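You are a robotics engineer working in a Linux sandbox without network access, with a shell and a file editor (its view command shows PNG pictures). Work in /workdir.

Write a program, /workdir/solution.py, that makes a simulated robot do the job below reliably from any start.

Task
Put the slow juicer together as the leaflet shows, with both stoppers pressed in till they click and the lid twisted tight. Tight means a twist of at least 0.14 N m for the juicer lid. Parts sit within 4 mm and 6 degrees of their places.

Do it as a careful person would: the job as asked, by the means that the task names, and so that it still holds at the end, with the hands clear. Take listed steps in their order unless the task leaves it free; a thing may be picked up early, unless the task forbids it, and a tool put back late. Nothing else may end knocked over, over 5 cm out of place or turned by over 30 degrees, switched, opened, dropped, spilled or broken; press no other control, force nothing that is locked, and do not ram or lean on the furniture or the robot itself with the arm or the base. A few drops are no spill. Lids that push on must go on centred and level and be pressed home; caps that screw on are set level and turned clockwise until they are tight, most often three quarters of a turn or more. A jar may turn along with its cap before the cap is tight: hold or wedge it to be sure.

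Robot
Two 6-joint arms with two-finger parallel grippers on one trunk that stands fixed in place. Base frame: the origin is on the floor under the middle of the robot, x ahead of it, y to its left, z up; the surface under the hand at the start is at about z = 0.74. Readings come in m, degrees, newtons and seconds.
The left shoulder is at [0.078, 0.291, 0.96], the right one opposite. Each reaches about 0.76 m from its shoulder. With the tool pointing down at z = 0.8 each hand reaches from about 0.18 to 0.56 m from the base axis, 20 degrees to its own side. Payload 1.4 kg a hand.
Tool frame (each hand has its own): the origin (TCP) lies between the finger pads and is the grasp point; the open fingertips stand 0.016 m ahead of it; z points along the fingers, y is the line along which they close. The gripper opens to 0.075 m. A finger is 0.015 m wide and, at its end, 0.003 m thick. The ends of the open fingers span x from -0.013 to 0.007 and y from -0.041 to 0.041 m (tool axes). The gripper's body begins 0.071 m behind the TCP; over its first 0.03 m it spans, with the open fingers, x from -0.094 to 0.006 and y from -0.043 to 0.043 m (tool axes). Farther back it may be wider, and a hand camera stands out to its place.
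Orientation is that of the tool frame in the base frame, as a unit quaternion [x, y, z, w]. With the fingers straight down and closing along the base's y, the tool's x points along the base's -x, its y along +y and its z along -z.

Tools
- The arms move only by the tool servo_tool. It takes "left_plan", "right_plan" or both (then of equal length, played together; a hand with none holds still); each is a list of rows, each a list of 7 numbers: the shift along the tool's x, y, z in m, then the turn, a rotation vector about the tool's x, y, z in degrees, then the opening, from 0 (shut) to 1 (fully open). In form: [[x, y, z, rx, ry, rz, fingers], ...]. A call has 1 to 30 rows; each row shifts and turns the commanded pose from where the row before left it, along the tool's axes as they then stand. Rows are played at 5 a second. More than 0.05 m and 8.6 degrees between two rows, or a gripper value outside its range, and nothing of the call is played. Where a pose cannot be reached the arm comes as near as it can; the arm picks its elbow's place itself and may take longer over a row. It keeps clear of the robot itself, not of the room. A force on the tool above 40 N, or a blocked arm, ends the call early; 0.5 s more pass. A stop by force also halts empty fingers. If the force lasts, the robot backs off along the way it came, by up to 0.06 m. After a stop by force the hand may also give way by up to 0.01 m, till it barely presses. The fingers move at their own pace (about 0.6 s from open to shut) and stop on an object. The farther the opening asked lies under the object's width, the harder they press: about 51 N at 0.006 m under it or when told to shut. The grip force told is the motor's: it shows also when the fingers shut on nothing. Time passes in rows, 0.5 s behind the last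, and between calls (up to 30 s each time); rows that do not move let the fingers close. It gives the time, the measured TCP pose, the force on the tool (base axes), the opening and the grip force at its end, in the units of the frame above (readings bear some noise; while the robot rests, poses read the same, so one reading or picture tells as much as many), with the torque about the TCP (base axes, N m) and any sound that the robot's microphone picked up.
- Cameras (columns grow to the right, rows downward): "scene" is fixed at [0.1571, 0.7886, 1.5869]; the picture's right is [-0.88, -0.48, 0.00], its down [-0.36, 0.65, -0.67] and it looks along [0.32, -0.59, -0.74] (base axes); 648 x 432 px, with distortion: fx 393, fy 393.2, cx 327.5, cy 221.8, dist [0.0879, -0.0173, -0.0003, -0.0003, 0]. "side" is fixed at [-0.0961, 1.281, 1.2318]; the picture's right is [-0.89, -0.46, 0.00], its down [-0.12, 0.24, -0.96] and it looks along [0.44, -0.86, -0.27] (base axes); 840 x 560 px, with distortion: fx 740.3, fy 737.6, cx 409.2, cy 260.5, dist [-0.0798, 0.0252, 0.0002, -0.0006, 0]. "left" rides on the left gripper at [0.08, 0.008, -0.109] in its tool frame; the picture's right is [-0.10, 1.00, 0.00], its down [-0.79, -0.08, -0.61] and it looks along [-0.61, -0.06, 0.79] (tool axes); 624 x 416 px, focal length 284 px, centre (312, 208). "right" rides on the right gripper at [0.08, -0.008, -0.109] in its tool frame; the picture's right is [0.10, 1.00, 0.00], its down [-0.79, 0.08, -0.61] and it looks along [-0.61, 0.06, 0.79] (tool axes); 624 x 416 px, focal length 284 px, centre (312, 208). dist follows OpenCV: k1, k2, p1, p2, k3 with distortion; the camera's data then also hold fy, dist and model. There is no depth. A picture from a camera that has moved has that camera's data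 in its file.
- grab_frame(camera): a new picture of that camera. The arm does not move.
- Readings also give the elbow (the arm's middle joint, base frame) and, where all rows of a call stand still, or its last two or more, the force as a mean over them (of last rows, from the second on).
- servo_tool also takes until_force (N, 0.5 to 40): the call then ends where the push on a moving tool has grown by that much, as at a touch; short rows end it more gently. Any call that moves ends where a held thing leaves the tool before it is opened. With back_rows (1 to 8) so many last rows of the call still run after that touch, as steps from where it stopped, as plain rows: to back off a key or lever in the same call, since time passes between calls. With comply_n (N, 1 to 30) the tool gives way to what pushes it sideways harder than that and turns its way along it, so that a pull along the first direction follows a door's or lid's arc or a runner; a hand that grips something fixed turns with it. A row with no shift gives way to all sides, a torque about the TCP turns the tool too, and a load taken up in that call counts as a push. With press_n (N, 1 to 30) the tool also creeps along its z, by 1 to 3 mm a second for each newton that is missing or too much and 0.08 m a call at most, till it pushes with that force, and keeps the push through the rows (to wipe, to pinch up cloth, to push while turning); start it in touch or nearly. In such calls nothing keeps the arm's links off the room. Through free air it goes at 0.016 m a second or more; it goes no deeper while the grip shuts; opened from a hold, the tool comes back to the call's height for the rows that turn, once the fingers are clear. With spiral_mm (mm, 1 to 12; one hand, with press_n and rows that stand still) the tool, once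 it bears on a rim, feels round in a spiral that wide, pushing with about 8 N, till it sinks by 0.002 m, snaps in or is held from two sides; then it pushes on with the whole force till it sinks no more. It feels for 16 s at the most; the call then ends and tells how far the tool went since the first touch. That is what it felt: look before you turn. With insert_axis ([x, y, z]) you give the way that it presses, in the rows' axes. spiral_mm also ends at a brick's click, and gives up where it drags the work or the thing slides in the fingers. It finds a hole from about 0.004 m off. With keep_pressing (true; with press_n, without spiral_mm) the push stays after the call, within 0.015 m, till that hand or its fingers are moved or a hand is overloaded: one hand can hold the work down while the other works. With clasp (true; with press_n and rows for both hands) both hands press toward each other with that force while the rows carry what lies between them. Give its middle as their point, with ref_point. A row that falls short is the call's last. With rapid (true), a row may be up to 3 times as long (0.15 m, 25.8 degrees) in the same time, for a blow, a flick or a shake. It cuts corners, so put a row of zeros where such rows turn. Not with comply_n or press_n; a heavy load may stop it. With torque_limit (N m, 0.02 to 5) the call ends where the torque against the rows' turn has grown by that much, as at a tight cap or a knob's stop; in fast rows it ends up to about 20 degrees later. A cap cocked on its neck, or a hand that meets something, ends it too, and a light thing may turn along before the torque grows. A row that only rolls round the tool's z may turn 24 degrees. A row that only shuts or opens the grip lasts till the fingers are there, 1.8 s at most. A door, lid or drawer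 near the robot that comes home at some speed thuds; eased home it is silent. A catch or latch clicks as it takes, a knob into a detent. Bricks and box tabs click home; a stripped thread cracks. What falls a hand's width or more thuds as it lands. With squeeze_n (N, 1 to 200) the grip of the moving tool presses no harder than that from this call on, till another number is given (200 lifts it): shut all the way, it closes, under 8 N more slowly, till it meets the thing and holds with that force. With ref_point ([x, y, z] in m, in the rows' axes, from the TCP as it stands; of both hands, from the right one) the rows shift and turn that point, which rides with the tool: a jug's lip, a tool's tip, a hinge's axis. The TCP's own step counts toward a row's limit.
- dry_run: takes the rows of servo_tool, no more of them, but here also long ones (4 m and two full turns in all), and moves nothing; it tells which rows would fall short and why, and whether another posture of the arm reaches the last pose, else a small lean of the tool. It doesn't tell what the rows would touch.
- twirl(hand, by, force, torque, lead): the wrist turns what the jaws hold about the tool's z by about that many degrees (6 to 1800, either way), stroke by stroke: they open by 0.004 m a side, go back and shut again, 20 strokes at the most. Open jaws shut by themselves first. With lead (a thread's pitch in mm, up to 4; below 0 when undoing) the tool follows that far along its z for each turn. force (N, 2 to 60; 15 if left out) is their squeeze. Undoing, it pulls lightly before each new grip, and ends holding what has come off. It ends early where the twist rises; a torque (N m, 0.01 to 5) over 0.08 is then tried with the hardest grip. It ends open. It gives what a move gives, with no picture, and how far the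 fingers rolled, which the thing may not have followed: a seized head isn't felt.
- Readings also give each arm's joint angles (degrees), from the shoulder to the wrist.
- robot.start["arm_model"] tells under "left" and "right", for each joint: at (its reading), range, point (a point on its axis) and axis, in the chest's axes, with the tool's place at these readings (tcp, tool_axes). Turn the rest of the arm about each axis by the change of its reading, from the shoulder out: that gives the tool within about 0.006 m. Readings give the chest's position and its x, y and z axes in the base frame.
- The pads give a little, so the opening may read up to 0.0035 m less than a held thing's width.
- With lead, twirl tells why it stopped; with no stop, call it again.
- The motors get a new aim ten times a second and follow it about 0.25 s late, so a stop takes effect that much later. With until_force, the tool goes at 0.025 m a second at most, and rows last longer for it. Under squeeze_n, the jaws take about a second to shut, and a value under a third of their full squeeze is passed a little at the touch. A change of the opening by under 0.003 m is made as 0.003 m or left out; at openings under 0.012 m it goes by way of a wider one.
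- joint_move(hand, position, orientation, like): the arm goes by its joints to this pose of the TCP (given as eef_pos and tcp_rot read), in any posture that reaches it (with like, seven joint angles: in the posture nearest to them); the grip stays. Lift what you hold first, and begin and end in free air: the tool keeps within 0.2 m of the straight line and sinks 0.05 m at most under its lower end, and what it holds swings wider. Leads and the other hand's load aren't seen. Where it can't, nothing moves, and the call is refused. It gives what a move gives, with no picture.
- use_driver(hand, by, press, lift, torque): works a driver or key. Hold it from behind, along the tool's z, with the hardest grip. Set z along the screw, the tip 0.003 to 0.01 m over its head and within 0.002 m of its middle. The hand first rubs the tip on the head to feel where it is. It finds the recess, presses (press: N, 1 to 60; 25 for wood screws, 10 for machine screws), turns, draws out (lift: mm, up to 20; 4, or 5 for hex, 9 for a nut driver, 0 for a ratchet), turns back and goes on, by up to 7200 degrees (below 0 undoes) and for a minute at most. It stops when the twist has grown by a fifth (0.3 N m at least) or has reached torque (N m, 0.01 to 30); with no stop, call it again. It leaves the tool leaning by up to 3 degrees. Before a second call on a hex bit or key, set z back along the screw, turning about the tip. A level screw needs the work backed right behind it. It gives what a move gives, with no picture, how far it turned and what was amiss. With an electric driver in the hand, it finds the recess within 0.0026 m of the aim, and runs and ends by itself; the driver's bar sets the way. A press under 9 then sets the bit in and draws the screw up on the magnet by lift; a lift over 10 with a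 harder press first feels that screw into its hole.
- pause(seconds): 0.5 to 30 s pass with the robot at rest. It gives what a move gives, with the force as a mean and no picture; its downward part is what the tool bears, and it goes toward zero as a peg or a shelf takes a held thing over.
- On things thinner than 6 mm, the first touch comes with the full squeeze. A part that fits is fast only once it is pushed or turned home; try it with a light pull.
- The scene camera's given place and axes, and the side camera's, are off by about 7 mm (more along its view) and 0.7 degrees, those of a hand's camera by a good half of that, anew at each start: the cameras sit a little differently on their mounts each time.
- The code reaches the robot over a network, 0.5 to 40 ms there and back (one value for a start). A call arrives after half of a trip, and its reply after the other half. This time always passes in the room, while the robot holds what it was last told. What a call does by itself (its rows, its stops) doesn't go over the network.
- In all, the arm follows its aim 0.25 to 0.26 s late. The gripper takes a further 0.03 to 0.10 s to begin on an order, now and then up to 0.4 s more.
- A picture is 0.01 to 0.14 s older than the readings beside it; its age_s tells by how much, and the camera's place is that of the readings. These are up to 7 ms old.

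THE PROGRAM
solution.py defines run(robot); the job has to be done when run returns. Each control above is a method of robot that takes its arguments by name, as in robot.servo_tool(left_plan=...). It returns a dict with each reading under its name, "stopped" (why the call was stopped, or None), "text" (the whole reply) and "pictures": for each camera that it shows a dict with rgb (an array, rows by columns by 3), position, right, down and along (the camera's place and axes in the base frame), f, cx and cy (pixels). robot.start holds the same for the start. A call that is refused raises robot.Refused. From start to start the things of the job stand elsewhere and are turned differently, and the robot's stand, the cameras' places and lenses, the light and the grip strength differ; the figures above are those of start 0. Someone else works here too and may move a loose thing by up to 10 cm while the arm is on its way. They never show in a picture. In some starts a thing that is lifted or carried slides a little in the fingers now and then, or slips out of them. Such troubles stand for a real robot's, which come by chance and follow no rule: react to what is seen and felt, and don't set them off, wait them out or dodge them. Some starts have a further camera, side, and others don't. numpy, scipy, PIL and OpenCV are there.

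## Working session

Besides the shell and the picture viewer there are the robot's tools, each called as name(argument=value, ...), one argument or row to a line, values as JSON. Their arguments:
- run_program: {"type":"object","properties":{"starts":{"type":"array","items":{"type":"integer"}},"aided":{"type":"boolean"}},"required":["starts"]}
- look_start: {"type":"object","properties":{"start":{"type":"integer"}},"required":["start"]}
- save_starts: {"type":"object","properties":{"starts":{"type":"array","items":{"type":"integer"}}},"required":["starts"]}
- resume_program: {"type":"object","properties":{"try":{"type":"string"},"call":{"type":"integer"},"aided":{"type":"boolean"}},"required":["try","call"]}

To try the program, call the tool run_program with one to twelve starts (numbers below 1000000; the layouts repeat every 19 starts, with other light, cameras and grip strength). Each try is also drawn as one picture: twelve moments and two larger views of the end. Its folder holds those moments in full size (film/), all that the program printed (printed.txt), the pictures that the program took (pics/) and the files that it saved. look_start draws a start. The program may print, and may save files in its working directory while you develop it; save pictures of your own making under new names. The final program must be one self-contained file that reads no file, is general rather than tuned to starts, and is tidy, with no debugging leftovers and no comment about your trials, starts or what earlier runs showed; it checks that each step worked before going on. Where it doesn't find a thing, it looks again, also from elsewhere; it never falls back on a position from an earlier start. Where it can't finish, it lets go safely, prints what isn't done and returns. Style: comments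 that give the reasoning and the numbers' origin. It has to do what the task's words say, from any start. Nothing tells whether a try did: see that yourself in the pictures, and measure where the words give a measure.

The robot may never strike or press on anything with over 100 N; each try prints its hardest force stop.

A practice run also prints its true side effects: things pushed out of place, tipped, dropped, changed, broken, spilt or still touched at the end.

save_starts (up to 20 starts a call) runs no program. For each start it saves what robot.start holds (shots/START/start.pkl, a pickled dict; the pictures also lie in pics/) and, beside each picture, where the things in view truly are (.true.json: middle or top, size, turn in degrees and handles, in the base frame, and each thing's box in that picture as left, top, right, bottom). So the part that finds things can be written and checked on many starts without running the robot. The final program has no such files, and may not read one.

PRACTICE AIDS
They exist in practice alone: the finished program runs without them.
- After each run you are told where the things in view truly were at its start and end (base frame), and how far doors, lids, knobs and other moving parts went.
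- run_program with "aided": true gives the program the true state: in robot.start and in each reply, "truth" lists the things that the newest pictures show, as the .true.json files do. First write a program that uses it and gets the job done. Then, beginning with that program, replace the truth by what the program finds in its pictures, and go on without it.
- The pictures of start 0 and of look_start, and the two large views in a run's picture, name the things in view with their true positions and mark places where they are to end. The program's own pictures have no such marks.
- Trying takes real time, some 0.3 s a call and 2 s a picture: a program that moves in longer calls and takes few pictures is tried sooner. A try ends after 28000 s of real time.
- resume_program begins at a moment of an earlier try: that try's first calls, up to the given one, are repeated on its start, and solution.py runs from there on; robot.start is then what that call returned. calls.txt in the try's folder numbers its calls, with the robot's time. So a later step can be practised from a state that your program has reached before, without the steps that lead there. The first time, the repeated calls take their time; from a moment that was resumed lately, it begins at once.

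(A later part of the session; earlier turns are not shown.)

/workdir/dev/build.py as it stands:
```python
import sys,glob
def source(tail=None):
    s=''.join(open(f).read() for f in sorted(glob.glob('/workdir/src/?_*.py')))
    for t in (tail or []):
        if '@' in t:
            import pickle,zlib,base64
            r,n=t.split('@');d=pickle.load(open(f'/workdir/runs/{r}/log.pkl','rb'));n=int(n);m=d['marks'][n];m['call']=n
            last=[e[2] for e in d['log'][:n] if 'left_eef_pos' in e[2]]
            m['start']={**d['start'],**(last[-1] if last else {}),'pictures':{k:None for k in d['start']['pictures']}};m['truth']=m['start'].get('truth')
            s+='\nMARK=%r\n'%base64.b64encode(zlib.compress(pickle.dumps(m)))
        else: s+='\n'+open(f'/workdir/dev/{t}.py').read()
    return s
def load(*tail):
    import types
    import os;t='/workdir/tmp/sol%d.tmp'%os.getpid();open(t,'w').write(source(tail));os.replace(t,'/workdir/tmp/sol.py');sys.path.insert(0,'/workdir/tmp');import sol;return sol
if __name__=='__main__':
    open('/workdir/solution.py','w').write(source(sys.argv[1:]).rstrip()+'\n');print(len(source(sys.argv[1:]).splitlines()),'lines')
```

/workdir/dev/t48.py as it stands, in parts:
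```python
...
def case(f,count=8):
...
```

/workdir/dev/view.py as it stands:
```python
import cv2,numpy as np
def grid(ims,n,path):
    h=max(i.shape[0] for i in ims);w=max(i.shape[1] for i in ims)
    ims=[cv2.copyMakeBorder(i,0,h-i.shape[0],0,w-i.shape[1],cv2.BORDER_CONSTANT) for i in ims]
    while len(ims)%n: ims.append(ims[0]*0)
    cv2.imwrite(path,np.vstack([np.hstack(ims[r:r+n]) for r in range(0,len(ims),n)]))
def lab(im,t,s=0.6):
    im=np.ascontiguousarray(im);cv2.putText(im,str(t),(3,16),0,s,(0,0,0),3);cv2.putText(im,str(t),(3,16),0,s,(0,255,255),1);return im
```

run_program(
  starts=[250,251,252,253,254,255],
  aided=true,
)

```text
start 250: the program ran to its end; ended at 625 s after 330 calls; force stops 0; side effects: none; picture: runs/077_start250/film.png
truly, at the start (base frame, m): juicer base middle [0.591, 0.053, 0.818], turned 81.0 degrees; juice cup middle [0.537, -0.389, 0.783], turned 9.0 degrees; pulp cup middle [0.364, 0.409, 0.783], turned 143.0 degrees; cup sieve middle [0.365, 0.072, 0.752], turned 155.0 degrees; juicer bowl middle [0.635, 0.39, 0.769], turned 83.0 degrees; shaft seal middle [0.396, 0.172, 0.744], turned 93.0 degrees; wiper cage middle [0.472, 0.267, 0.773], turned 1.0 degrees; juicing screen middle [0.488, 0.419, 0.779], turned -59.0 degrees; auger middle [0.411, -0.051, 0.784], turned -10.0 degrees; hopper middle [0.674, -0.428, 0.762], turned 18.0 degrees; pusher middle [0.482, -0.238, 0.788], turned -87.0 degrees; spout stopper middle [0.457, 0.132, 0.75], turned 123.0 degrees; spout stopper middle [0.37, -0.132, 0.75], turned 34.0 degrees; juicer lid middle [0.655, -0.26, 0.792], turned 88.0 degrees
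truly, at the end (base frame, m): juicer base middle [0.566, 0.058, 0.818], turned 92.0 degrees; juice cup middle [0.562, 0.156, 0.795], turned 53.0 degrees; pulp cup middle [0.57, -0.039, 0.795], turned 105.0 degrees; cup sieve middle [0.56, 0.156, 0.836], turned 138.0 degrees; juicer bowl middle [0.647, 0.234, 0.794], turned 103.0 degrees; shaft seal middle [0.396, 0.172, 0.744], turned 93.0 degrees; wiper cage middle [0.472, 0.267, 0.773], turned 1.0 degrees; juicing screen middle [0.488, 0.419, 0.779], turned -59.0 degrees; auger middle [0.474, -0.125, 0.784], turned -6.0 degrees; hopper middle [0.674, -0.428, 0.762], turned 18.0 degrees; pusher middle [0.482, -0.238, 0.788], turned -87.0 degrees; spout stopper middle [0.457, 0.132, 0.75], turned 123.0 degrees; spout stopper middle [0.37, -0.132, 0.75], turned 34.0 degrees; juicer lid middle [0.655, -0.26, 0.792], turned 88.0 degrees
Giving up, as the bowl doesn't get into its place. Not done: bowl, seal, cage, screen, auger, pulp stopper, juice stopper, lid, hopper, pusher
<pulled 69 [557.6 55.3]> pulcup? (aug-) (aug-) pulcup (aug-) <sought 157 auger at[> [157 the auger had to be looked for] juicup? juicup sie [268 FELL bowl 11/21] <sought 283 bowl at[611.> [283 there is no room] [285 there is no room] [287 there is no room] [289 there is no room] <sought 303 bowl at[611.> [303 there is no room] [305 there is no room] [307 there is no room] [309 there is no room] <sought 323 bowl at[611.> [323 there is no room] [325 there is no room] [327 there is no room] [329 the bowl doesn't get into its place] [329 GAVE UP bowl]
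OFF bowl[ 173.1  -87.1 -100. ] t90 y11; seal[ 119.9  165.9 -129. ] t0 y0; cage[ 212.2   86.6 -129. ] t0 y89 | calls 330 real 913 cpu 279

start 251: the program ran to its end; ended at 5124 s after 3258 calls; force stops 0; side effects: none; picture: runs/077_start251/film.png
truly, at the start (base frame, m): juicer base middle [0.497, 0.002, 0.818], turned -98.0 degrees; juice cup middle [0.268, -0.164, 0.783], turned -89.0 degrees; pulp cup middle [0.318, 0.107, 0.783], turned 165.0 degrees; cup sieve middle [0.341, -0.293, 0.752], turned -97.0 degrees; juicer bowl middle [0.554, 0.313, 0.769], turned -12.0 degrees; shaft seal middle [0.315, -0.086, 0.744], turned 168.0 degrees; wiper cage middle [0.353, 0.253, 0.773], turned -81.0 degrees; juicing screen middle [0.342, 0.417, 0.779], turned 113.0 degrees; auger middle [0.495, -0.375, 0.784], turned -95.0 degrees; hopper middle [0.27, -0.387, 0.762], turned -87.0 degrees; pusher middle [0.289, -0.016, 0.788], turned 177.0 degrees; spout stopper middle [0.371, -0.071, 0.75], turned 48.0 degrees; spout stopper middle [0.367, -0.119, 0.75], turned -19.0 degrees; juicer lid middle [0.512, -0.252, 0.792], turned 100.0 degrees
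truly, at the end (base frame, m): juicer base middle [0.497, 0.001, 0.818], turned -97.0 degrees; juice cup middle [0.485, -0.095, 0.795], turned 58.0 degrees; cup sieve middle [0.485, -0.096, 0.836], turned 149.0 degrees; juicer bowl middle [0.497, 0.003, 0.894], turned -96.0 degrees; wiper cage middle [0.498, 0.002, 0.902], turned -97.0 degrees; juicing screen middle [0.284, -0.103, 0.779], turned -161.0 degrees; auger middle [0.498, 0.002, 0.921], turned -96.0 degrees; hopper middle [0.27, -0.387, 0.762], turned -87.0 degrees; pusher middle [0.289, -0.016, 0.788], turned 177.0 degrees; spout stopper middle [0.489, -0.077, 0.896], turned 1.0 degrees; juicer lid middle [0.543, -0.029, 0.953], turned 148.0 degrees
Giving up, as the lid is nowhere to be seen. Not done: seal, screen, lid, hopper, pusher
pulcup [81 FELL juice cup 2/11] <sought 97 juice cup> (sea-) juicup? juicup [181 FELL sieve 3/17] <sought 242 sieve at[> <sought 287 sieve at[347.> sie? sie [328 a part has slipped out of the fingers] <sought 344 bowl at[554.> [358 FELL bowl 7/22] <sought 373 bowl at[538.> bow [420 FELL seal 6/17] <sought 435 seal at[403.> [450 a part has slipped out of the fingers] [523 the seal is nowhere to be seen] [523 GAVE UP seal] [539 FELL cage 4/18] <sought 558 cage at[405.> x x x x x x x x cag? x x x x x x x x x x x x x x x x [865 the cage doesn't go down] x x x x <sought 947 cage at[398.> cag? x x x x x x x x x x x cag? cag [1163 FELL screen 17/22] <sought 1226 screen at[552.> <sought 1269 screen at[322.> scr? scr? x x x x x x x x x x x x x x x x [1451 the screen doesn't go down] [1451 there is no place to put the screen down] [1455 a part has slipped out of the fingers] <sought 1473 screen off[-3.6> x x x x x x x x x x x x x x x x [1630 the screen doesn't go down] <sought 1662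 screen at[460.> scr? x x x x x x x x x x x x x x x x [1823 the screen doesn't go down] <sought 1855 screen at[462.> scr? x x x x x x x x x x x x x x x x [2011 the screen doesn't go down] <sought 2043 screen at[464.> scr? x x x x x x x x x x x x x x x x [2196 the screen doesn't go down] <sought 2229 screen at[> scr? x x x x x x x x x x x x x x x x [2387 the screen doesn't go down] <sought 2421 screen at[> scr? x x x x x x x x x x x x x x x x [2579 the screen doesn't go down] <sought 2613 screen at[340.> scr? x x x x x x x x x x x x x x x x [2766 the screen doesn't go down] <sought 2799 screen at[> scr? x x x x x x x x x x x x x x x x [2950 the screen doesn't go down] <sought 2983 screen at[> scr? [2983 the screen doesn't get into its place] [2983 GAVE UP screen] aug [3040 FELL pulp stopper 1/25] <sought 3059 pulp stopper> [3059 no hand can take the pulp stopper to its place] <sought 3107 pulp stopper> pulsto? pulsto juisto [3186 FELL lid 17/20] [3257 the lid is nowhere to be seen] [3257 GAVE UP lid]
OFF seal[25.3 15.2  0. ] t180 y0; screen[ 129.2 -198.7 -129. ] t0 y0; lid[ 24.2  49.3 -14.3] t49 y0 | calls 3258 real 8796 cpu 1422

start 252: the program ran to its end; ended at 1116 s after 733 calls; force stops 0; side effects: none; picture: runs/077_start252/film.png
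truly, at the start (base frame, m): juicer base middle [0.49, 0.11, 0.818], turned 1.0 degrees; juice cup middle [0.311, -0.396, 0.783], turned 150.0 degrees; pulp cup middle [0.204, 0.214, 0.783], turned -94.0 degrees; cup sieve middle [0.27, 0.073, 0.752], turned -157.0 degrees; juicer bowl middle [0.554, 0.325, 0.769], turned 171.0 degrees; shaft seal middle [0.2, -0.026, 0.744], turned 122.0 degrees; wiper cage middle [0.304, 0.252, 0.773], turned -89.0 degrees; juicing screen middle [0.243, 0.396, 0.779], turned -152.0 degrees; auger middle [0.274, -0.27, 0.784], turned 81.0 degrees; hopper middle [0.512, -0.36, 0.762], turned -1.0 degrees; pusher middle [0.53, -0.256, 0.788], turned 153.0 degrees; spout stopper middle [0.314, 0.161, 0.75], turned -65.0 degrees; spout stopper middle [0.401, 0.002, 0.75], turned 139.0 degrees; juicer lid middle [0.453, -0.114, 0.792], turned -4.0 degrees
truly, at the end (base frame, m): juicer base middle [0.49, 0.11, 0.818], turned 1.0 degrees; juice cup middle [0.588, 0.109, 0.795], turned 174.0 degrees; pulp cup middle [0.391, 0.109, 0.795], turned 136.0 degrees; cup sieve middle [0.588, 0.11, 0.836], turned -96.0 degrees; juicer bowl middle [0.489, 0.11, 0.894], turned 0.0 degrees; shaft seal middle [0.189, -0.045, 0.744], turned 70.0 degrees; wiper cage middle [0.489, 0.109, 0.902], turned 179.0 degrees; juicing screen middle [0.49, 0.108, 0.908], turned 130.0 degrees; auger middle [0.49, 0.11, 0.919], turned 124.0 degrees; hopper middle [0.489, 0.11, 1.027], turned 89.0 degrees; pusher middle [0.49, 0.11, 1.019], turned -135.0 degrees; spout stopper middle [0.569, 0.109, 0.896], turned -26.0 degrees; spout stopper middle [0.409, 0.111, 0.896], turned 147.0 degrees; juicer lid middle [0.489, 0.11, 0.967], turned -154.0 degrees
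pulcup x juicup sie bow? bow (cag-) [216 FELL seal 3/10] <sought 232 seal at[180.> [232 no hand can take the seal to its place] [234 no hand can take the seal to its place] [236 no hand can take the seal to its place] [238 no hand can take the seal to its place] <sought 253 seal at[180.> [253 no hand can take the seal to its place] [255 no hand can take the seal to its place] [257 no hand can take the seal to its place] [259 no hand can take the seal to its place] <sought 274 seal at[180.> [274 no hand can take the seal to its place] [276 no hand can take the seal to its place] [278 no hand can take the seal to its place] [280 the seal doesn't get into its place] [280 GAVE UP seal] cag? cag scr aug pulsto juisto lid [564 FELL hopper 27/30] <sought 625 hopper at[> (pus+) [635 the pusher has been moved] hop pus? pus
OFF seal[-303.7 -149.7 -129. ] t180 y0 | calls 733 real 1727 cpu 389

start 253: the program ran to its end; ended at 2120 s after 1131 calls; force stops 0; side effects: jc stopper0 on the floor; jc screen was dropped, not set down; jc bowl was dropped, not set down; jc lid was dropped, not set down; picture: runs/077_start253/film.png
truly, at the start (base frame, m): juicer base middle [0.576, 0.033, 0.818], turned -91.0 degrees; juice cup middle [0.443, -0.534, 0.783], turned -170.0 degrees; pulp cup middle [0.36, 0.111, 0.783], turned -91.0 degrees; cup sieve middle [0.315, -0.059, 0.752], turned -167.0 degrees; juicer bowl middle [0.642, 0.364, 0.769], turned 32.0 degrees; shaft seal middle [0.324, 0.234, 0.744], turned 161.0 degrees; wiper cage middle [0.421, 0.222, 0.773], turned -91.0 degrees; juicing screen middle [0.385, 0.356, 0.779], turned -26.0 degrees; auger middle [0.43, -0.047, 0.784], turned -174.0 degrees; hopper middle [0.658, -0.494, 0.762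], turned -163.0 degrees; pusher middle [0.348, -0.333, 0.788], turned -80.0 degrees; spout stopper middle [0.394, 0.045, 0.75], turned 42.0 degrees; spout stopper middle [0.407, -0.367, 0.75], turned -1.0 degrees; juicer lid middle [0.563, -0.188, 0.792], turned -93.0 degrees
truly, at the end (base frame, m): juicer base middle [0.562, 0.066, 0.818], turned -90.0 degrees; juice cup middle [0.562, -0.031, 0.795], turned -81.0 degrees; pulp cup middle [0.563, 0.165, 0.795], turned -114.0 degrees; cup sieve middle [0.562, -0.032, 0.836], turned -164.0 degrees; juicer bowl middle [0.562, 0.065, 0.894], turned -90.0 degrees; wiper cage middle [0.563, 0.065, 0.902], turned -90.0 degrees; juicing screen middle [0.562, 0.065, 0.908], turned -40.0 degrees; auger middle [0.562, 0.066, 0.921], turned 158.0 degrees; hopper middle [0.658, -0.494, 0.762], turned -163.0 degrees; pusher middle [0.348, -0.333, 0.788], turned -80.0 degrees; spout stopper middle [0.329, 0.622, 0.011], turned -8.0 degrees; spout stopper middle [0.562, 0.145, 0.896], turned 38.0 degrees; juicer lid middle [0.543, -0.428, 0.792], turned -138.0 degrees
8 lid at[> (jui-) [983 the juice stopper is nowhere to be seen] [985 no hand can take the lid to its place] [987 no hand can take the hopper to its place] [989 no hand can take the hopper to its place] [991 the hopper doesn't get into its place] [991 GAVE UP hopper] [991 no hand can take the lid to its place] [993 no hand can take the hopper to its place] [995 no hand can take the hopper to its place] <sought 1010 hopper at[> [1010 the hopper doesn't get into its place] [1010 GAVE UP hopper] [1010 no hand can take the lid to its place] <sought 1024 lid at[> [1024 no hand can take the hopper to its place] [1026 no hand can take the hopper to its place] [1028 the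 hopper doesn't get into its place] [1028 GAVE UP hopper] [1028 no hand can take the lid to its place] [1030 no hand can take the hopper to its place] [1032 no hand can take the hopper to its place] <sought 1046 hopper at[> [1046 the hopper doesn't get into its place] [1046 GAVE UP hopper] [1046 no hand can take the lid to its place] [1048 no hand can take the hopper to its place] [1050 no hand can take the hopper to its place] [1052 the hopper doesn't get into its place] [1052 GAVE UP hopper] [1052 no hand can take the lid to its place] [1054 no hand can take the hopper to its place] [1056 no hand can take the hopper to its place] <sought 1070 hopper at[> [1070 the hopper doesn't get into its place] [1070 GAVE UP hopper] [1070 no hand can take the lid to its place] <sought 1084 lid at[> [1084 no hand can take the hopper to its place] [1086 no hand can take the hopper to its place] [1088 the hopper doesn't get into its place] [1088 GAVE UP hopper] [1088 no hand can take the lid to its place] [1090 no hand can take the hopper to its place] [1092 no hand can take the hopper to its place] <sought 1106 hopper at[> [1106 the hopper doesn't get into its place] [1106 GAVE UP hopper] [1106 no hand can take the lid to its place] [1108 no hand can take the hopper to its place] [1110 no hand can take the hopper to its place] [1112 the hopper doesn't get into its place] [1112 GAVE UP hopper] [1112 no hand can take the lid to its place] [1114 no hand can take the hopper to its place] [1116 no hand can take the hopper to its place] <sought 1130 hopper at[> [1130 the hopper doesn't get into its place] [1130 GAVE UP hopper] [1130 the lid doesn't get into its place] [1130 GAVE UP lid]
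OFF lid[ 494.   -19.  -175.3] t0 y0; hopper[ 560.   96. -265.] t0 y0; pusher[ 399. -214. -231.] t0 y0 | calls 1131 real 2992 cpu 1238

start 254: the program ran to its end; ended at 945 s after 327 calls; force stops 0; side effects: none; picture: runs/077_start254/film.png
truly, at the start (base frame, m): juicer base middle [0.555, 0.076, 0.818], turned -99.0 degrees; juice cup middle [0.385, -0.375, 0.783], turned -148.0 degrees; pulp cup middle [0.379, 0.2, 0.783], turned 104.0 degrees; cup sieve middle [0.389, 0.096, 0.752], turned 16.0 degrees; juicer bowl middle [0.597, 0.425, 0.769], turned -113.0 degrees; shaft seal middle [0.431, 0.009, 0.744], turned 71.0 degrees; wiper cage middle [0.363, 0.328, 0.773], turned -107.0 degrees; juicing screen middle [0.372, 0.502, 0.779], turned -151.0 degrees; auger middle [0.409, -0.091, 0.784], turned 83.0 degrees; hopper middle [0.592, -0.372, 0.762], turned -36.0 degrees; pusher middle [0.445, -0.255, 0.788], turned -8.0 degrees; spout stopper middle [0.316, 0.024, 0.75], turned -146.0 degrees; spout stopper middle [0.301, 0.12, 0.75], turned -37.0 degrees; juicer lid middle [0.599, -0.185, 0.792], turned -78.0 degrees
truly, at the end (base frame, m): juicer base middle [0.555, 0.076, 0.818], turned -99.0 degrees; juice cup middle [0.372, -0.289, 0.767], turned -105.0 degrees; pulp cup middle [0.57, 0.172, 0.795], turned -128.0 degrees; cup sieve middle [0.389, 0.096, 0.752], turned 16.0 degrees; juicer bowl middle [0.597, 0.425, 0.769], turned -113.0 degrees; shaft seal middle [0.431, 0.009, 0.744], turned 71.0 degrees; wiper cage middle [0.317, 0.367, 0.773], turned -95.0 degrees; juicing screen middle [0.372, 0.502, 0.779], turned -151.0 degrees; auger middle [0.409, -0.091, 0.784], turned 83.0 degrees; hopper middle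 [0.592, -0.372, 0.762], turned -36.0 degrees; pusher middle [0.445, -0.255, 0.788], turned -8.0 degrees; spout stopper middle [0.316, 0.024, 0.75], turned -146.0 degrees; spout stopper middle [0.301, 0.12, 0.75], turned -37.0 degrees; juicer lid middle [0.599, -0.185, 0.792], turned -78.0 degrees
Giving up, as the juice cup doesn't get into its place. Not done: juice cup, sieve, bowl, seal, cage, screen, auger, pulp stopper, juice stopper, lid, hopper, pusher
(cag+) [56 FELL pulp cup 7/16] <sought 71 pulp cup> [73 the pulp cup isn't where it was] (pul-) <sought 92 pulp cup> (cag+) [100 the cage has been moved] <sought 145 pulp cup> pulcup? pulcup [188 FELL juice cup 9/22] <sought 248 juice cup> [248 there is no room] [250 there is no room] [252 there is no room] [254 there is no room] <sought 270 juice cup> [272 the juice cup isn't where it was] <sought 289 juice cup> [289 there is no room] <sought 303 juice cup> [303 there is no room] [305 there is no room] [307 there is no room] [309 there is no room] <sought 324 juice cup> [324 there is no room] [326 the juice cup doesn't get into its place] [326 GAVE UP juice cup]
OFF juice cup[ 290.5 -123.6  -28. ] t88 y0; sieve[ -92.4 -167.1  -84. ] t0 y0; bowl[-351.3  -13.1 -125. ] t0 y-14 | calls 327 real 1852 cpu 923

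start 255: the program ran to its end; ended at 1155 s after 792 calls; force stops 0; side effects: none; picture: runs/077_start255/film.png
truly, at the start (base frame, m): juicer base middle [0.456, 0.019, 0.818], turned -65.0 degrees; juice cup middle [0.344, -0.51, 0.783], turned 75.0 degrees; pulp cup middle [0.259, 0.089, 0.783], turned -17.0 degrees; cup sieve middle [0.255, -0.06, 0.752], turned -23.0 degrees; juicer bowl middle [0.59, 0.328, 0.769], turned -89.0 degrees; shaft seal middle [0.216, 0.021, 0.744], turned 12.0 degrees; wiper cage middle [0.252, 0.265, 0.773], turned 131.0 degrees; juicing screen middle [0.421, 0.32, 0.779], turned 70.0 degrees; auger middle [0.394, -0.393, 0.784], turned -71.0 degrees; hopper middle [0.521, -0.418, 0.762], turned -48.0 degrees; pusher middle [0.249, -0.227, 0.788], turned -7.0 degrees; spout stopper middle [0.184, -0.056, 0.75], turned -20.0 degrees; spout stopper middle [0.225, -0.409, 0.75], turned -111.0 degrees; juicer lid middle [0.414, -0.248, 0.792], turned 77.0 degrees
truly, at the end (base frame, m): juicer base middle [0.456, 0.019, 0.818], turned -65.0 degrees; juice cup middle [0.499, -0.069, 0.795], turned -154.0 degrees; pulp cup middle [0.415, 0.107, 0.795], turned -2.0 degrees; cup sieve middle [0.5, -0.069, 0.836], turned 18.0 degrees; juicer bowl middle [0.456, 0.02, 0.894], turned -66.0 degrees; wiper cage middle [0.455, 0.021, 0.902], turned 114.0 degrees; juicing screen middle [0.456, 0.021, 0.908], turned 31.0 degrees; auger middle [0.456, 0.019, 0.921], turned -61.0 degrees; hopper middle [0.456, 0.02, 1.027], turned -109.0 degrees; pusher middle [0.456, 0.019, 1.019], turned 37.0 degrees; spout stopper middle [0.488, -0.053, 0.896], turned -106.0 degrees; spout stopper middle [0.423,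 0.093, 0.896], turned 168.0 degrees; juicer lid middle [0.456, 0.02, 0.967], turned -81.0 degrees
pulcup juicup sie bow sea? sea [246 FELL cage 7/21] <sought 267 cage at[241.> cag? cag scr aug [429 FELL pulp stopper 27/47] <sought 445 pulp stopper> pulsto? pulsto [515 the juice stopper isn't where it was] (jui-) <sought 534 juice stopper> juisto [584 FELL lid 7/18] <sought 602 lid at[> lid [682 FELL hopper 15/24] <sought 697 hopper at[> hop? hop pus
all seated | calls 792 real 1628 cpu 278
```

```bash
cd /workdir; for f in runs/0[4-7]*/trace.txt; do grep -A1 -h "slipped out\|isn't in the fingers" $f | grep -v "^--" | grep -v "slipped\|isn't in the f" | cut -c1-90 | sed "s|^|${f:5:12}|"; done; ls -d runs/0[4-7]*/trace.txt | wc -l; grep -n "sought\|!!" runs/077_start254/trace.txt | cut -c1-130 | head -30
```

```text
040_start122  sought 199 seal  at[197.   0.  -0.] err[-1  0 -2] foot0 tilt180 lean2
041_start134  sought 158 pulp cup  at[374. 241.  -0.] err[ 1  1 -2] foot0 tilt0 lean0
041_start134  sought 362 seal  at[418.  24.   7.] err[ 0  0 -2] foot-1 tilt31 lean29
041_start136  sought 212 sieve  at[364.  68.  15.] err[-1  1 -2] foot-11 tilt54 lean54
041_start145  sought 68 pulp cup  off[-0.5 -2.2 -1.4] lean1 err[-1 -1 -2] foot12 tilt0 lean1
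042_start134  !! 415 seek Trouble the seal is nowhere to be seen
044_start0/t  sought 587 cage  off[ 0.1 -1.5  4.2] lean5 err[ 1  0 -1] foot128 tilt5 lean5
044_start0/t  sought 1266 cage  off[ 0.3 -2.3  4.4] lean5 err[1 0 0] foot128 tilt5 lean5
044_start0/t  sought 2610 screen  off[ 4.6 -1.1  6.4] lean6 err[ 0  0 -1] foot129 tilt6 lean6
049_start153  sought 300 bowl  at[506. 302.  -0.] err[ 1  1 -1] foot0 tilt0 yaw est-82 true-81 lean0
049_start153  sought 361 seal  at[320. -95.  -0.] err[-1  1 -2] foot0 tilt0 lean0
049_start154  sought 107 juice cup  at[ 335. -309.   25.] err[ 2 -3 -1] foot-11 tilt88 lean87
049_start155  sought 184 juice cup  at[432.  22.   0.] err[ 0  1 -1] foot0 tilt0 lean3
055_start162  sought 160 sieve  at[382.  62.  -0.] err[ 0 -1  0] foot0 tilt0 lean0
055_start162  sought 518 lid  at[ 535. -153.   -0.] err[ 1 -2 -1] foot0 tilt0 lean0
057_start173  !! 468 seek Trouble the cage is nowhere to be seen
057_start174  sought 459 juice stopper  at[315. -94.  13.] err[-1  0 -2] foot-5 tilt90 lean94
058_start173  sought 460 cage  at[351. 100.  71.] err[-1  0 -3] foot-3 tilt9 yaw est-57 true66 lean173
059_start178  sought 158 bowl  at[588. 434.  -0.] err[ 0  1 -1] foot0 tilt0 yaw est-21 true-21 lean0
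059_start178  sought 189 bowl  at[585. 416.   0.] err[-1  2 -1] foot0 tilt0 yaw est-29 true-29 lean0
067_start201  sought 233 cage  at[430. 233.  -0.] err[-1  0 -1] foot0 tilt0 yaw est-12 true-12 lean0
067_start204  sought 157 bowl  at[631. 361.  53.] err[-2  0 -1] foot-34 tilt90 yaw est-49 true-27 lean
067_start206  sought 161 bowl  at[491. 493.  -0.] err[-1  1 -1] foot0 tilt0 yaw est66 true66 lean0
067_start206  sought 549 pusher  at[382. -12.  17.] err[ 0 -2 -2] foot-9 tilt84 lean85
068_start203  sought 595 pusher  at[ 384. -412.    0.] err[-2 -1 -1] foot0 tilt0 lean0
068_start207  sought 220 seal  at[ 614. -131.   -2.] err[ 4  1 -4] foot0 tilt0 lean2
071_start216  sought 398 lid  at[ 598. -179.   -0.] err[-1 -1 -1] foot0 tilt0 lean0
077_start251  sought 344 bowl  at[554. 314.  -1.] err[ 2  1 -2] foot0 tilt0 yaw est86 true86 lean0
077_start251  !! 523 seek Trouble the seal is nowhere to be seen
077_start251  sought 1473 screen  off[-3.6 -4.3  5.2] lean8 err[ 1  0 -2] foot128 tilt8 lean8
96
7:  !! 56 exp Dropped FELL pulp cup 7/16
8:  sought 71 pulp cup  at[404. 220.  24.] err[-3  1 -2] foot-13 tilt88 lean88
11:  !! 73 confirm Lost the pulp cup isn't where it was
13:  sought 92 pulp cup  at[405. 220.  24.] err[-2  1 -2] foot-13 tilt88 lean88
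18:  !! 100 check_table Trouble the cage has been moved
28:  sought 145 pulp cup  at[422. 219.  -0.] err[-1  1 -2] foot0 tilt0 lean0
48:  !! 188 exp Dropped FELL juice cup 9/22
49:  sought 248 juice cup  at[536.  73.  23.] err[204 352  -4] foot-11 tilt88 lean88
51:  !! 248 plan_carry NoWay there is no room
52:  !! 250 plan_carry NoWay there is no room
53:  !! 252 plan_carry NoWay there is no room
54:  !! 254 plan_carry NoWay there is no room
55:  sought 270 juice cup  at[571.  52.  23.] err[156 348   2] foot-11 tilt88 lean80
58:  !! 272 confirm Lost the juice cup isn't where it was
59:  sought 289 juice cup  at[571. 172.  98.] err[198 462  27] foot-11 tilt88 lean180
61:  !! 289 plan_carry NoWay there is no room
62:  sought 303 juice cup  at[571. 172.  98.] err[198 462  27] foot-11 tilt88 lean179
64:  !! 303 plan_carry NoWay there is no room
65:  !! 305 plan_carry NoWay there is no room
66:  !! 307 plan_carry NoWay there is no room
67:  !! 309 plan_carry NoWay there is no room
68:  sought 324 juice cup  at[571. 172.  98.] err[198 462  27] foot-11 tilt88 lean179
70:  !! 324 plan_carry NoWay there is no room
71:  !! 326 persist Trouble the juice cup doesn't get into its place
72:  !! 326 exp x GAVE UP juice cup
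```

```bash
cd /workdir && python3 dev/build.py && awk 'length>120' solution.py | wc -l && cp solution.py tmp/final_c.py
```

```text
2316 lines
0
```

run_program(
  starts=[260,261,262,263,264,265],
)

```text
start 260: the program ran to its end; ended at 794 s after 617 calls; force stops 0; side effects: none; picture: runs/078_start260/film.png
truly, at the start (base frame, m): juicer base middle [0.57, -0.01, 0.818], turned -90.0 degrees; juice cup middle [0.473, -0.426, 0.783], turned -97.0 degrees; pulp cup middle [0.355, 0.111, 0.783], turned -87.0 degrees; cup sieve middle [0.427, -0.126, 0.752], turned -100.0 degrees; juicer bowl middle [0.807, 0.211, 0.769], turned 78.0 degrees; shaft seal middle [0.684, -0.133, 0.744], turned -140.0 degrees; wiper cage middle [0.482, 0.232, 0.773], turned 115.0 degrees; juicing screen middle [0.406, 0.391, 0.779], turned 70.0 degrees; auger middle [0.354, -0.284, 0.784], turned -87.0 degrees; hopper middle [0.63, -0.432, 0.762], turned 108.0 degrees; pusher middle [0.387, -0.418, 0.788], turned -179.0 degrees; spout stopper middle [0.336, -0.122, 0.75], turned -151.0 degrees; spout stopper middle [0.359, 0.018, 0.75], turned 104.0 degrees; juicer lid middle [0.527, -0.26, 0.792], turned -170.0 degrees
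truly, at the end (base frame, m): juicer base middle [0.545, 0.005, 0.818], turned -75.0 degrees; juice cup middle [0.571, -0.09, 0.795], turned -1.0 degrees; pulp cup middle [0.519, 0.1, 0.795], turned -101.0 degrees; cup sieve middle [0.572, -0.09, 0.836], turned -64.0 degrees; juicer bowl middle [0.545, 0.004, 0.894], turned -76.0 degrees; wiper cage middle [0.545, 0.004, 0.902], turned 103.0 degrees; juicing screen middle [0.545, 0.004, 0.908], turned 23.0 degrees; auger middle [0.545, 0.005, 0.921], turned -69.0 degrees; hopper middle [0.545, 0.005, 1.027], turned 161.0 degrees; pusher middle [0.546, 0.005, 1.019], turned -155.0 degrees; spout stopper middle [0.526, 0.082, 0.896], turned -146.0 degrees; spout stopper middle [0.565, -0.073, 0.896], turned 119.0 degrees; juicer lid middle [0.545, 0.004, 0.967], turned 34.0 degrees

start 261: the program ran to its end; ended at 662 s after 508 calls; force stops 0; side effects: none; picture: runs/078_start261/film.png
truly, at the start (base frame, m): juicer base middle [0.471, 0.059, 0.818], turned -86.0 degrees; juice cup middle [0.349, -0.299, 0.783], turned 127.0 degrees; pulp cup middle [0.234, 0.154, 0.783], turned 73.0 degrees; cup sieve middle [0.318, -0.031, 0.752], turned 171.0 degrees; juicer bowl middle [0.694, 0.221, 0.769], turned 48.0 degrees; shaft seal middle [0.45, -0.119, 0.744], turned 96.0 degrees; wiper cage middle [0.377, 0.28, 0.773], turned -72.0 degrees; juicing screen middle [0.423, 0.473, 0.779], turned -110.0 degrees; auger middle [0.397, -0.2, 0.784], turned -20.0 degrees; hopper middle [0.556, -0.367, 0.762], turned -18.0 degrees; pusher middle [0.299, -0.181, 0.788], turned -103.0 degrees; spout stopper middle [0.339, -0.124, 0.75], turned -73.0 degrees; spout stopper middle [0.422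, -0.273, 0.75], turned -126.0 degrees; juicer lid middle [0.567, -0.202, 0.792], turned 99.0 degrees
truly, at the end (base frame, m): juicer base middle [0.471, 0.059, 0.818], turned -86.0 degrees; juice cup middle [0.479, -0.038, 0.795], turned -158.0 degrees; pulp cup middle [0.464, 0.156, 0.795], turned -2.0 degrees; cup sieve middle [0.48, -0.039, 0.836], turned 165.0 degrees; juicer bowl middle [0.472, 0.06, 0.894], turned -87.0 degrees; wiper cage middle [0.471, 0.06, 0.902], turned -87.0 degrees; juicing screen middle [0.472, 0.06, 0.908], turned -166.0 degrees; auger middle [0.472, 0.059, 0.922], turned -22.0 degrees; hopper middle [0.472, 0.061, 1.027], turned 34.0 degrees; pusher middle [0.473, 0.06, 1.019], turned -69.0 degrees; spout stopper middle [0.467, 0.14, 0.896], turned -88.0 degrees; spout stopper middle [0.476, -0.02, 0.896], turned -63.0 degrees; juicer lid middle [0.472, 0.06, 0.967], turned -67.0 degrees

start 262: the program ran to its end; ended at 841 s after 635 calls; force stops 0; side effects: none; picture: runs/078_start262/film.png
truly, at the start (base frame, m): juicer base middle [0.621, 0.042, 0.818], turned 1.0 degrees; juice cup middle [0.577, -0.338, 0.783], turned -75.0 degrees; pulp cup middle [0.326, -0.199, 0.783], turned -99.0 degrees; cup sieve middle [0.327, -0.054, 0.752], turned 159.0 degrees; juicer bowl middle [0.712, 0.285, 0.769], turned 178.0 degrees; shaft seal middle [0.419, -0.272, 0.744], turned -45.0 degrees; wiper cage middle [0.418, 0.274, 0.773], turned 5.0 degrees; juicing screen middle [0.49, 0.454, 0.779], turned -140.0 degrees; auger middle [0.365, 0.075, 0.784], turned 49.0 degrees; hopper middle [0.477, -0.485, 0.762], turned 124.0 degrees; pusher middle [0.492, -0.369, 0.788], turned 129.0 degrees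; spout stopper middle [0.376, -0.394, 0.75], turned 72.0 degrees; spout stopper middle [0.353, -0.345, 0.75], turned 106.0 degrees; juicer lid middle [0.478, -0.131, 0.792], turned 97.0 degrees
truly, at the end (base frame, m): juicer base middle [0.462, 0.052, 0.818], turned -9.0 degrees; juice cup middle [0.56, 0.036, 0.795], turned -6.0 degrees; pulp cup middle [0.366, 0.067, 0.795], turned -68.0 degrees; cup sieve middle [0.562, 0.035, 0.836], turned -171.0 degrees; juicer bowl middle [0.461, 0.052, 0.894], turned -10.0 degrees; wiper cage middle [0.461, 0.052, 0.902], turned -10.0 degrees; juicing screen middle [0.461, 0.051, 0.908], turned 169.0 degrees; auger middle [0.462, 0.052, 0.921], turned 46.0 degrees; hopper middle [0.462, 0.052, 1.027], turned -168.0 degrees; pusher middle [0.462, 0.053, 1.019], turned 180.0 degrees; spout stopper middle [0.54, 0.038, 0.896], turned 152.0 degrees; spout stopper middle [0.383, 0.066, 0.896], turned 116.0 degrees; juicer lid middle [0.461, 0.052, 0.967], turned -63.0 degrees

start 263: the program ran to its end; ended at 676 s after 525 calls; force stops 0; side effects: none; picture: runs/078_start263/film.png
truly, at the start (base frame, m): juicer base middle [0.583, 0.209, 0.818], turned 116.0 degrees; juice cup middle [0.268, -0.335, 0.783], turned -148.0 degrees; pulp cup middle [0.351, 0.226, 0.783], turned -70.0 degrees; cup sieve middle [0.262, 0.163, 0.752], turned 82.0 degrees; juicer bowl middle [0.623, 0.468, 0.769], turned 154.0 degrees; shaft seal middle [0.294, 0.09, 0.744], turned -56.0 degrees; wiper cage middle [0.326, 0.377, 0.773], turned -5.0 degrees; juicing screen middle [0.311, 0.542, 0.779], turned -179.0 degrees; auger middle [0.37, 0.022, 0.784], turned 108.0 degrees; hopper middle [0.453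, -0.31, 0.762], turned -52.0 degrees; pusher middle [0.259, -0.014, 0.788], turned 37.0 degrees; spout stopper middle [0.342, -0.217, 0.75], turned -1.0 degrees; spout stopper middle [0.301, -0.172, 0.75], turned -12.0 degrees; juicer lid middle [0.503, -0.12, 0.792], turned 125.0 degrees
truly, at the end (base frame, m): juicer base middle [0.583, 0.209, 0.818], turned 116.0 degrees; pulp cup middle [0.625, 0.12, 0.795], turned -74.0 degrees; juicer bowl middle [0.583, 0.208, 0.894], turned 115.0 degrees; wiper cage middle [0.583, 0.208, 0.902], turned -65.0 degrees; juicing screen middle [0.583, 0.208, 0.908], turned 120.0 degrees; auger middle [0.584, 0.209, 0.921], turned 120.0 degrees; hopper middle [0.584, 0.208, 1.027], turned 14.0 degrees; pusher middle [0.584, 0.208, 1.019], turned 103.0 degrees; spout stopper middle [0.617, 0.135, 0.896], turned 94.0 degrees; juicer lid middle [0.583, 0.208, 0.967], turned -21.0 degrees

start 264: the program ran to its end; ended at 724 s after 546 calls; force stops 0; side effects: none; picture: runs/078_start264/film.png
truly, at the start (base frame, m): juicer base middle [0.472, -0.052, 0.818], turned -91.0 degrees; juice cup middle [0.389, -0.398, 0.783], turned -179.0 degrees; pulp cup middle [0.266, 0.02, 0.783], turned 123.0 degrees; cup sieve middle [0.322, -0.083, 0.752], turned 80.0 degrees; juicer bowl middle [0.663, 0.227, 0.769], turned 120.0 degrees; shaft seal middle [0.61, -0.133, 0.744], turned -36.0 degrees; wiper cage middle [0.379, 0.223, 0.773], turned -8.0 degrees; juicing screen middle [0.445, 0.359, 0.779], turned 29.0 degrees; auger middle [0.344, -0.168, 0.784], turned -10.0 degrees; hopper middle [0.625, -0.541, 0.762], turned -69.0 degrees; pusher middle [0.476, -0.496, 0.788], turned -47.0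 degrees; spout stopper middle [0.323, -0.439, 0.75], turned -101.0 degrees; spout stopper middle [0.372, -0.315, 0.75], turned 73.0 degrees; juicer lid middle [0.566, -0.343, 0.792], turned -73.0 degrees
truly, at the end (base frame, m): juicer base middle [0.472, -0.052, 0.818], turned -91.0 degrees; juice cup middle [0.47, -0.149, 0.795], turned -101.0 degrees; pulp cup middle [0.475, 0.045, 0.795], turned 121.0 degrees; cup sieve middle [0.47, -0.151, 0.836], turned 79.0 degrees; juicer bowl middle [0.472, -0.052, 0.894], turned -93.0 degrees; wiper cage middle [0.471, -0.052, 0.902], turned -93.0 degrees; juicing screen middle [0.472, -0.053, 0.908], turned -18.0 degrees; auger middle [0.473, -0.051, 0.922], turned -30.0 degrees; hopper middle [0.471, -0.051, 1.027], turned -13.0 degrees; pusher middle [0.472, -0.051, 1.019], turned 10.0 degrees; spout stopper middle [0.468, -0.132, 0.896], turned 141.0 degrees; juicer lid middle [0.472, -0.052, 0.967], turned 133.0 degrees

start 265: the program ran to its end; ended at 742 s after 579 calls; force stops 0; side effects: none; picture: runs/078_start265/film.png
truly, at the start (base frame, m): juicer base middle [0.512, 0.089, 0.818], turned -84.0 degrees; juice cup middle [0.249, -0.386, 0.783], turned 127.0 degrees; pulp cup middle [0.267, 0.166, 0.783], turned -101.0 degrees; cup sieve middle [0.234, -0.077, 0.752], turned 87.0 degrees; juicer bowl middle [0.494, 0.364, 0.769], turned 58.0 degrees; shaft seal middle [0.324, -0.345, 0.744], turned 54.0 degrees; wiper cage middle [0.306, 0.292, 0.773], turned 135.0 degrees; juicing screen middle [0.321, 0.055, 0.779], turned 177.0 degrees; auger middle [0.354, -0.057, 0.784], turned -173.0 degrees; hopper middle [0.475, -0.418, 0.762], turned 153.0 degrees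; pusher middle [0.35, -0.167, 0.788], turned 102.0 degrees; spout stopper middle [0.41, -0.122, 0.75], turned 14.0 degrees; spout stopper middle [0.221, -0.213, 0.75], turned -45.0 degrees; juicer lid middle [0.474, -0.244, 0.792], turned -89.0 degrees; juicer leaflet middle [0.718, -0.155, 0.873], turned -89.0 degrees
truly, at the end (base frame, m): juicer base middle [0.512, 0.089, 0.818], turned -84.0 degrees; juice cup middle [0.521, -0.008, 0.795], turned -71.0 degrees; cup sieve middle [0.521, -0.006, 0.836], turned 23.0 degrees; juicer bowl middle [0.512, 0.09, 0.894], turned -85.0 degrees; wiper cage middle [0.511, 0.09, 0.902], turned 94.0 degrees; juicing screen middle [0.512, 0.09, 0.908], turned -178.0 degrees; auger middle [0.511, 0.089, 0.921], turned -146.0 degrees; hopper middle [0.512, 0.091, 1.027], turned -150.0 degrees; pusher middle [0.512, 0.09, 1.019], turned 138.0 degrees; spout stopper middle [0.519, 0.011, 0.896], turned 111.0 degrees; juicer lid middle [0.512, 0.09, 0.967], turned 115.0 degrees
```

```bash
cd /workdir; grep -l "tmp/cases" dev/*.py | tr '\n' ' '; cat dev/t47.py; grep -n -B12 -A3 "!! 450" runs/077_start251/trace.txt | cut -c1-140; ls -la runs/077_start251/log.pkl; free -g | head -2
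```

```text
dev/t32.py dev/t33.py dev/t47.py dev/t48.py dev/t49.py dev/t50.py dev/t53.py dev/t60.py dev/t61.py dev/t66.py dev/t67.py dev/t68.py dev/t69.py dev/t70.py dev/t90.py dev/t91.py # saves the searches after drops as small cases: tmp/cases/*.pkl
import sys,os,re;from build import load;from replay import *
S=load('aid','rec');os.makedirs('/workdir/tmp/cases',exist_ok=True)
for run in sys.argv[1:]:
    d=pickle.load(open(f'/workdir/runs/{run}/log.pkl','rb'));L=open(f'/workdir/runs/{run}/trace.txt').read().splitlines();name=None
    for i,l in enumerate(L):
        m=re.match(r'== \d+ (.*?) (left|right)',l)
        if m: name=m[1]
        m=re.match(r'  !! (\d+) \w+ Dropped',l)
        if not m: continue
        a=int(m[1]);e=next((x for x in L[i+1:] if 'sought' in x or 'nowhere' in x),None)
        if not e: continue
        b=int(re.search(r'\d+',e)[0]);n=max(k for k in d['marks'] if k<=a+1)
        log=[x for x in d['log'][a:b]]
        pickle.dump(dict(start=d['start'],mark=d['marks'][n],name=name,log=log,before=[x[2] for x in d['log'][:a] if 'left_eef_pos' in x[2]][-1]),open(f'/workdir/tmp/cases/{run}_{a:04d}_{name.replace(" ","")}.pkl','wb'));print(run,a,b,name)
105-    look 415 q0.56 n69 j-1 L1  at[313. -83.  -0.] err[-1  1 -1] foot0 tilt0 gap42.8
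106-    held 419 q0.56 n43 j-1 L1  at[313. -83.  38.] err[-2  0 -1] foot37 tilt0 gap25.4
107-   [420]  {'heard': 'thud'}
108-  !! 420 exp Dropped FELL seal 6/17
109-  sought 435 seal  at[403. -16.  -0.] err[ 0  1 -1] foot0 tilt0 lean3
110-  relocated 435 seal  at[403. -16.  -0.] err[ 0  1 -1] foot0 tilt0
111-== 435 seal right tilt35 cost8.4 
112-    look 437 q0.70 n61 j-1 L1  at[403. -16.  -0.] err[ 0  1 -1] foot0 tilt0 gap43.4
113-    look 441 q0.68 n67 j-1 L1  at[403. -16.  -0.] err[ 0  1 -1] foot0 tilt0 gap43.4
114-    look 444 q0.49 n67 j-1 L1  at[403. -16.  -0.] err[ 0  1 -2] foot0 tilt0 gap43.4
115-    held 448 q0.49 n43 j-1 L1  at[402. -14.  38.] err[ 0  0 -1] foot38 tilt0 gap25.9
116-   [450] stopped in row 13 (right hand): the held thing left the tool; the commanded pose is now th 
117:  !! 450 bring Dropped a part has slipped out of the fingers
118-  !! 523 seek Trouble the seal is nowhere to be seen
119-  !! 523 exp x GAVE UP seal
120-== 523 cage left tilt35 cost2.5 
-rw-r--r-- 1 agent agent 438488650 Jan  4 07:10 runs/077_start251/log.pkl
               total        used        free      shared  buff/cache   available
Mem:               3           0           3           0           0           3
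```

```bash
cd /workdir/dev && python3 t47.py 077_start250 077_start251 077_start252 077_start253 077_start254 077_start255 | tr '\n' ';'; cat > t92.py <<'E'
from t48 import *
from view import grid,lab
ims=[]
for pat in sys.argv[2:]:
    W,p,views,T,last=case(glob.glob('/workdir/tmp/cases/*%s*'%pat)[0],int(sys.argv[1]));print(pat,last[:3,3],T)
    ims+=[lab(cv2.resize(v.rgb[::-1,::-1,::-1] if v.arm else v.rgb[:,:,::-1],(468,312)),str(i)) for i,v in enumerate(views)]
grid(ims,4,'/workdir/tmp/a.png')
E
python3 t92.py 8 251_0450 251_3186
```

```text
077_start250 268 283 bowl;077_start251 81 97 juice cup;077_start251 181 242 sieve;077_start251 328 344 bowl;077_start251 358 373 bowl;077_start251 420 435 seal;077_start251 450 523 seal;077_start251 539 558 cage;077_start251 1163 1226 screen;077_start251 1455 1473 screen;077_start251 3040 3059 pulp stopper;077_start251 3186 3257 lid;077_start252 216 232 seal;077_start252 564 625 hopper;077_start253 233 249 sieve;077_start253 292 307 bowl;077_start253 464 479 screen;077_start253 564 624 pulp stopper;077_start253 857 918 lid;077_start254 56 71 pulp cup;077_start254 188 248 juice cup;077_start255 246 267 cage;077_start255 429 445 pulp stopper;077_start255 584 602 lid;077_start255 682 697 hopper;251_0450 [0.49 0.   0.96] {'name': 'shaft seal', 'centre': [0.465, -0.016, 0.873], 'size': [0.028, 0.027, 0.008], 'yaw': 156.0, 'tilt': 180, 'foot_top_z': [0.869, 0.877]}
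251_3186 [ 0.49 -0.    1.07] {'name': 'juicer lid', 'centre': [0.543, -0.029, 0.953], 'size': [0.117, 0.117, 0.105], 'yaw': 148.0, 'tilt': 49, 'foot_top_z': [0.873, 1.032]}
```

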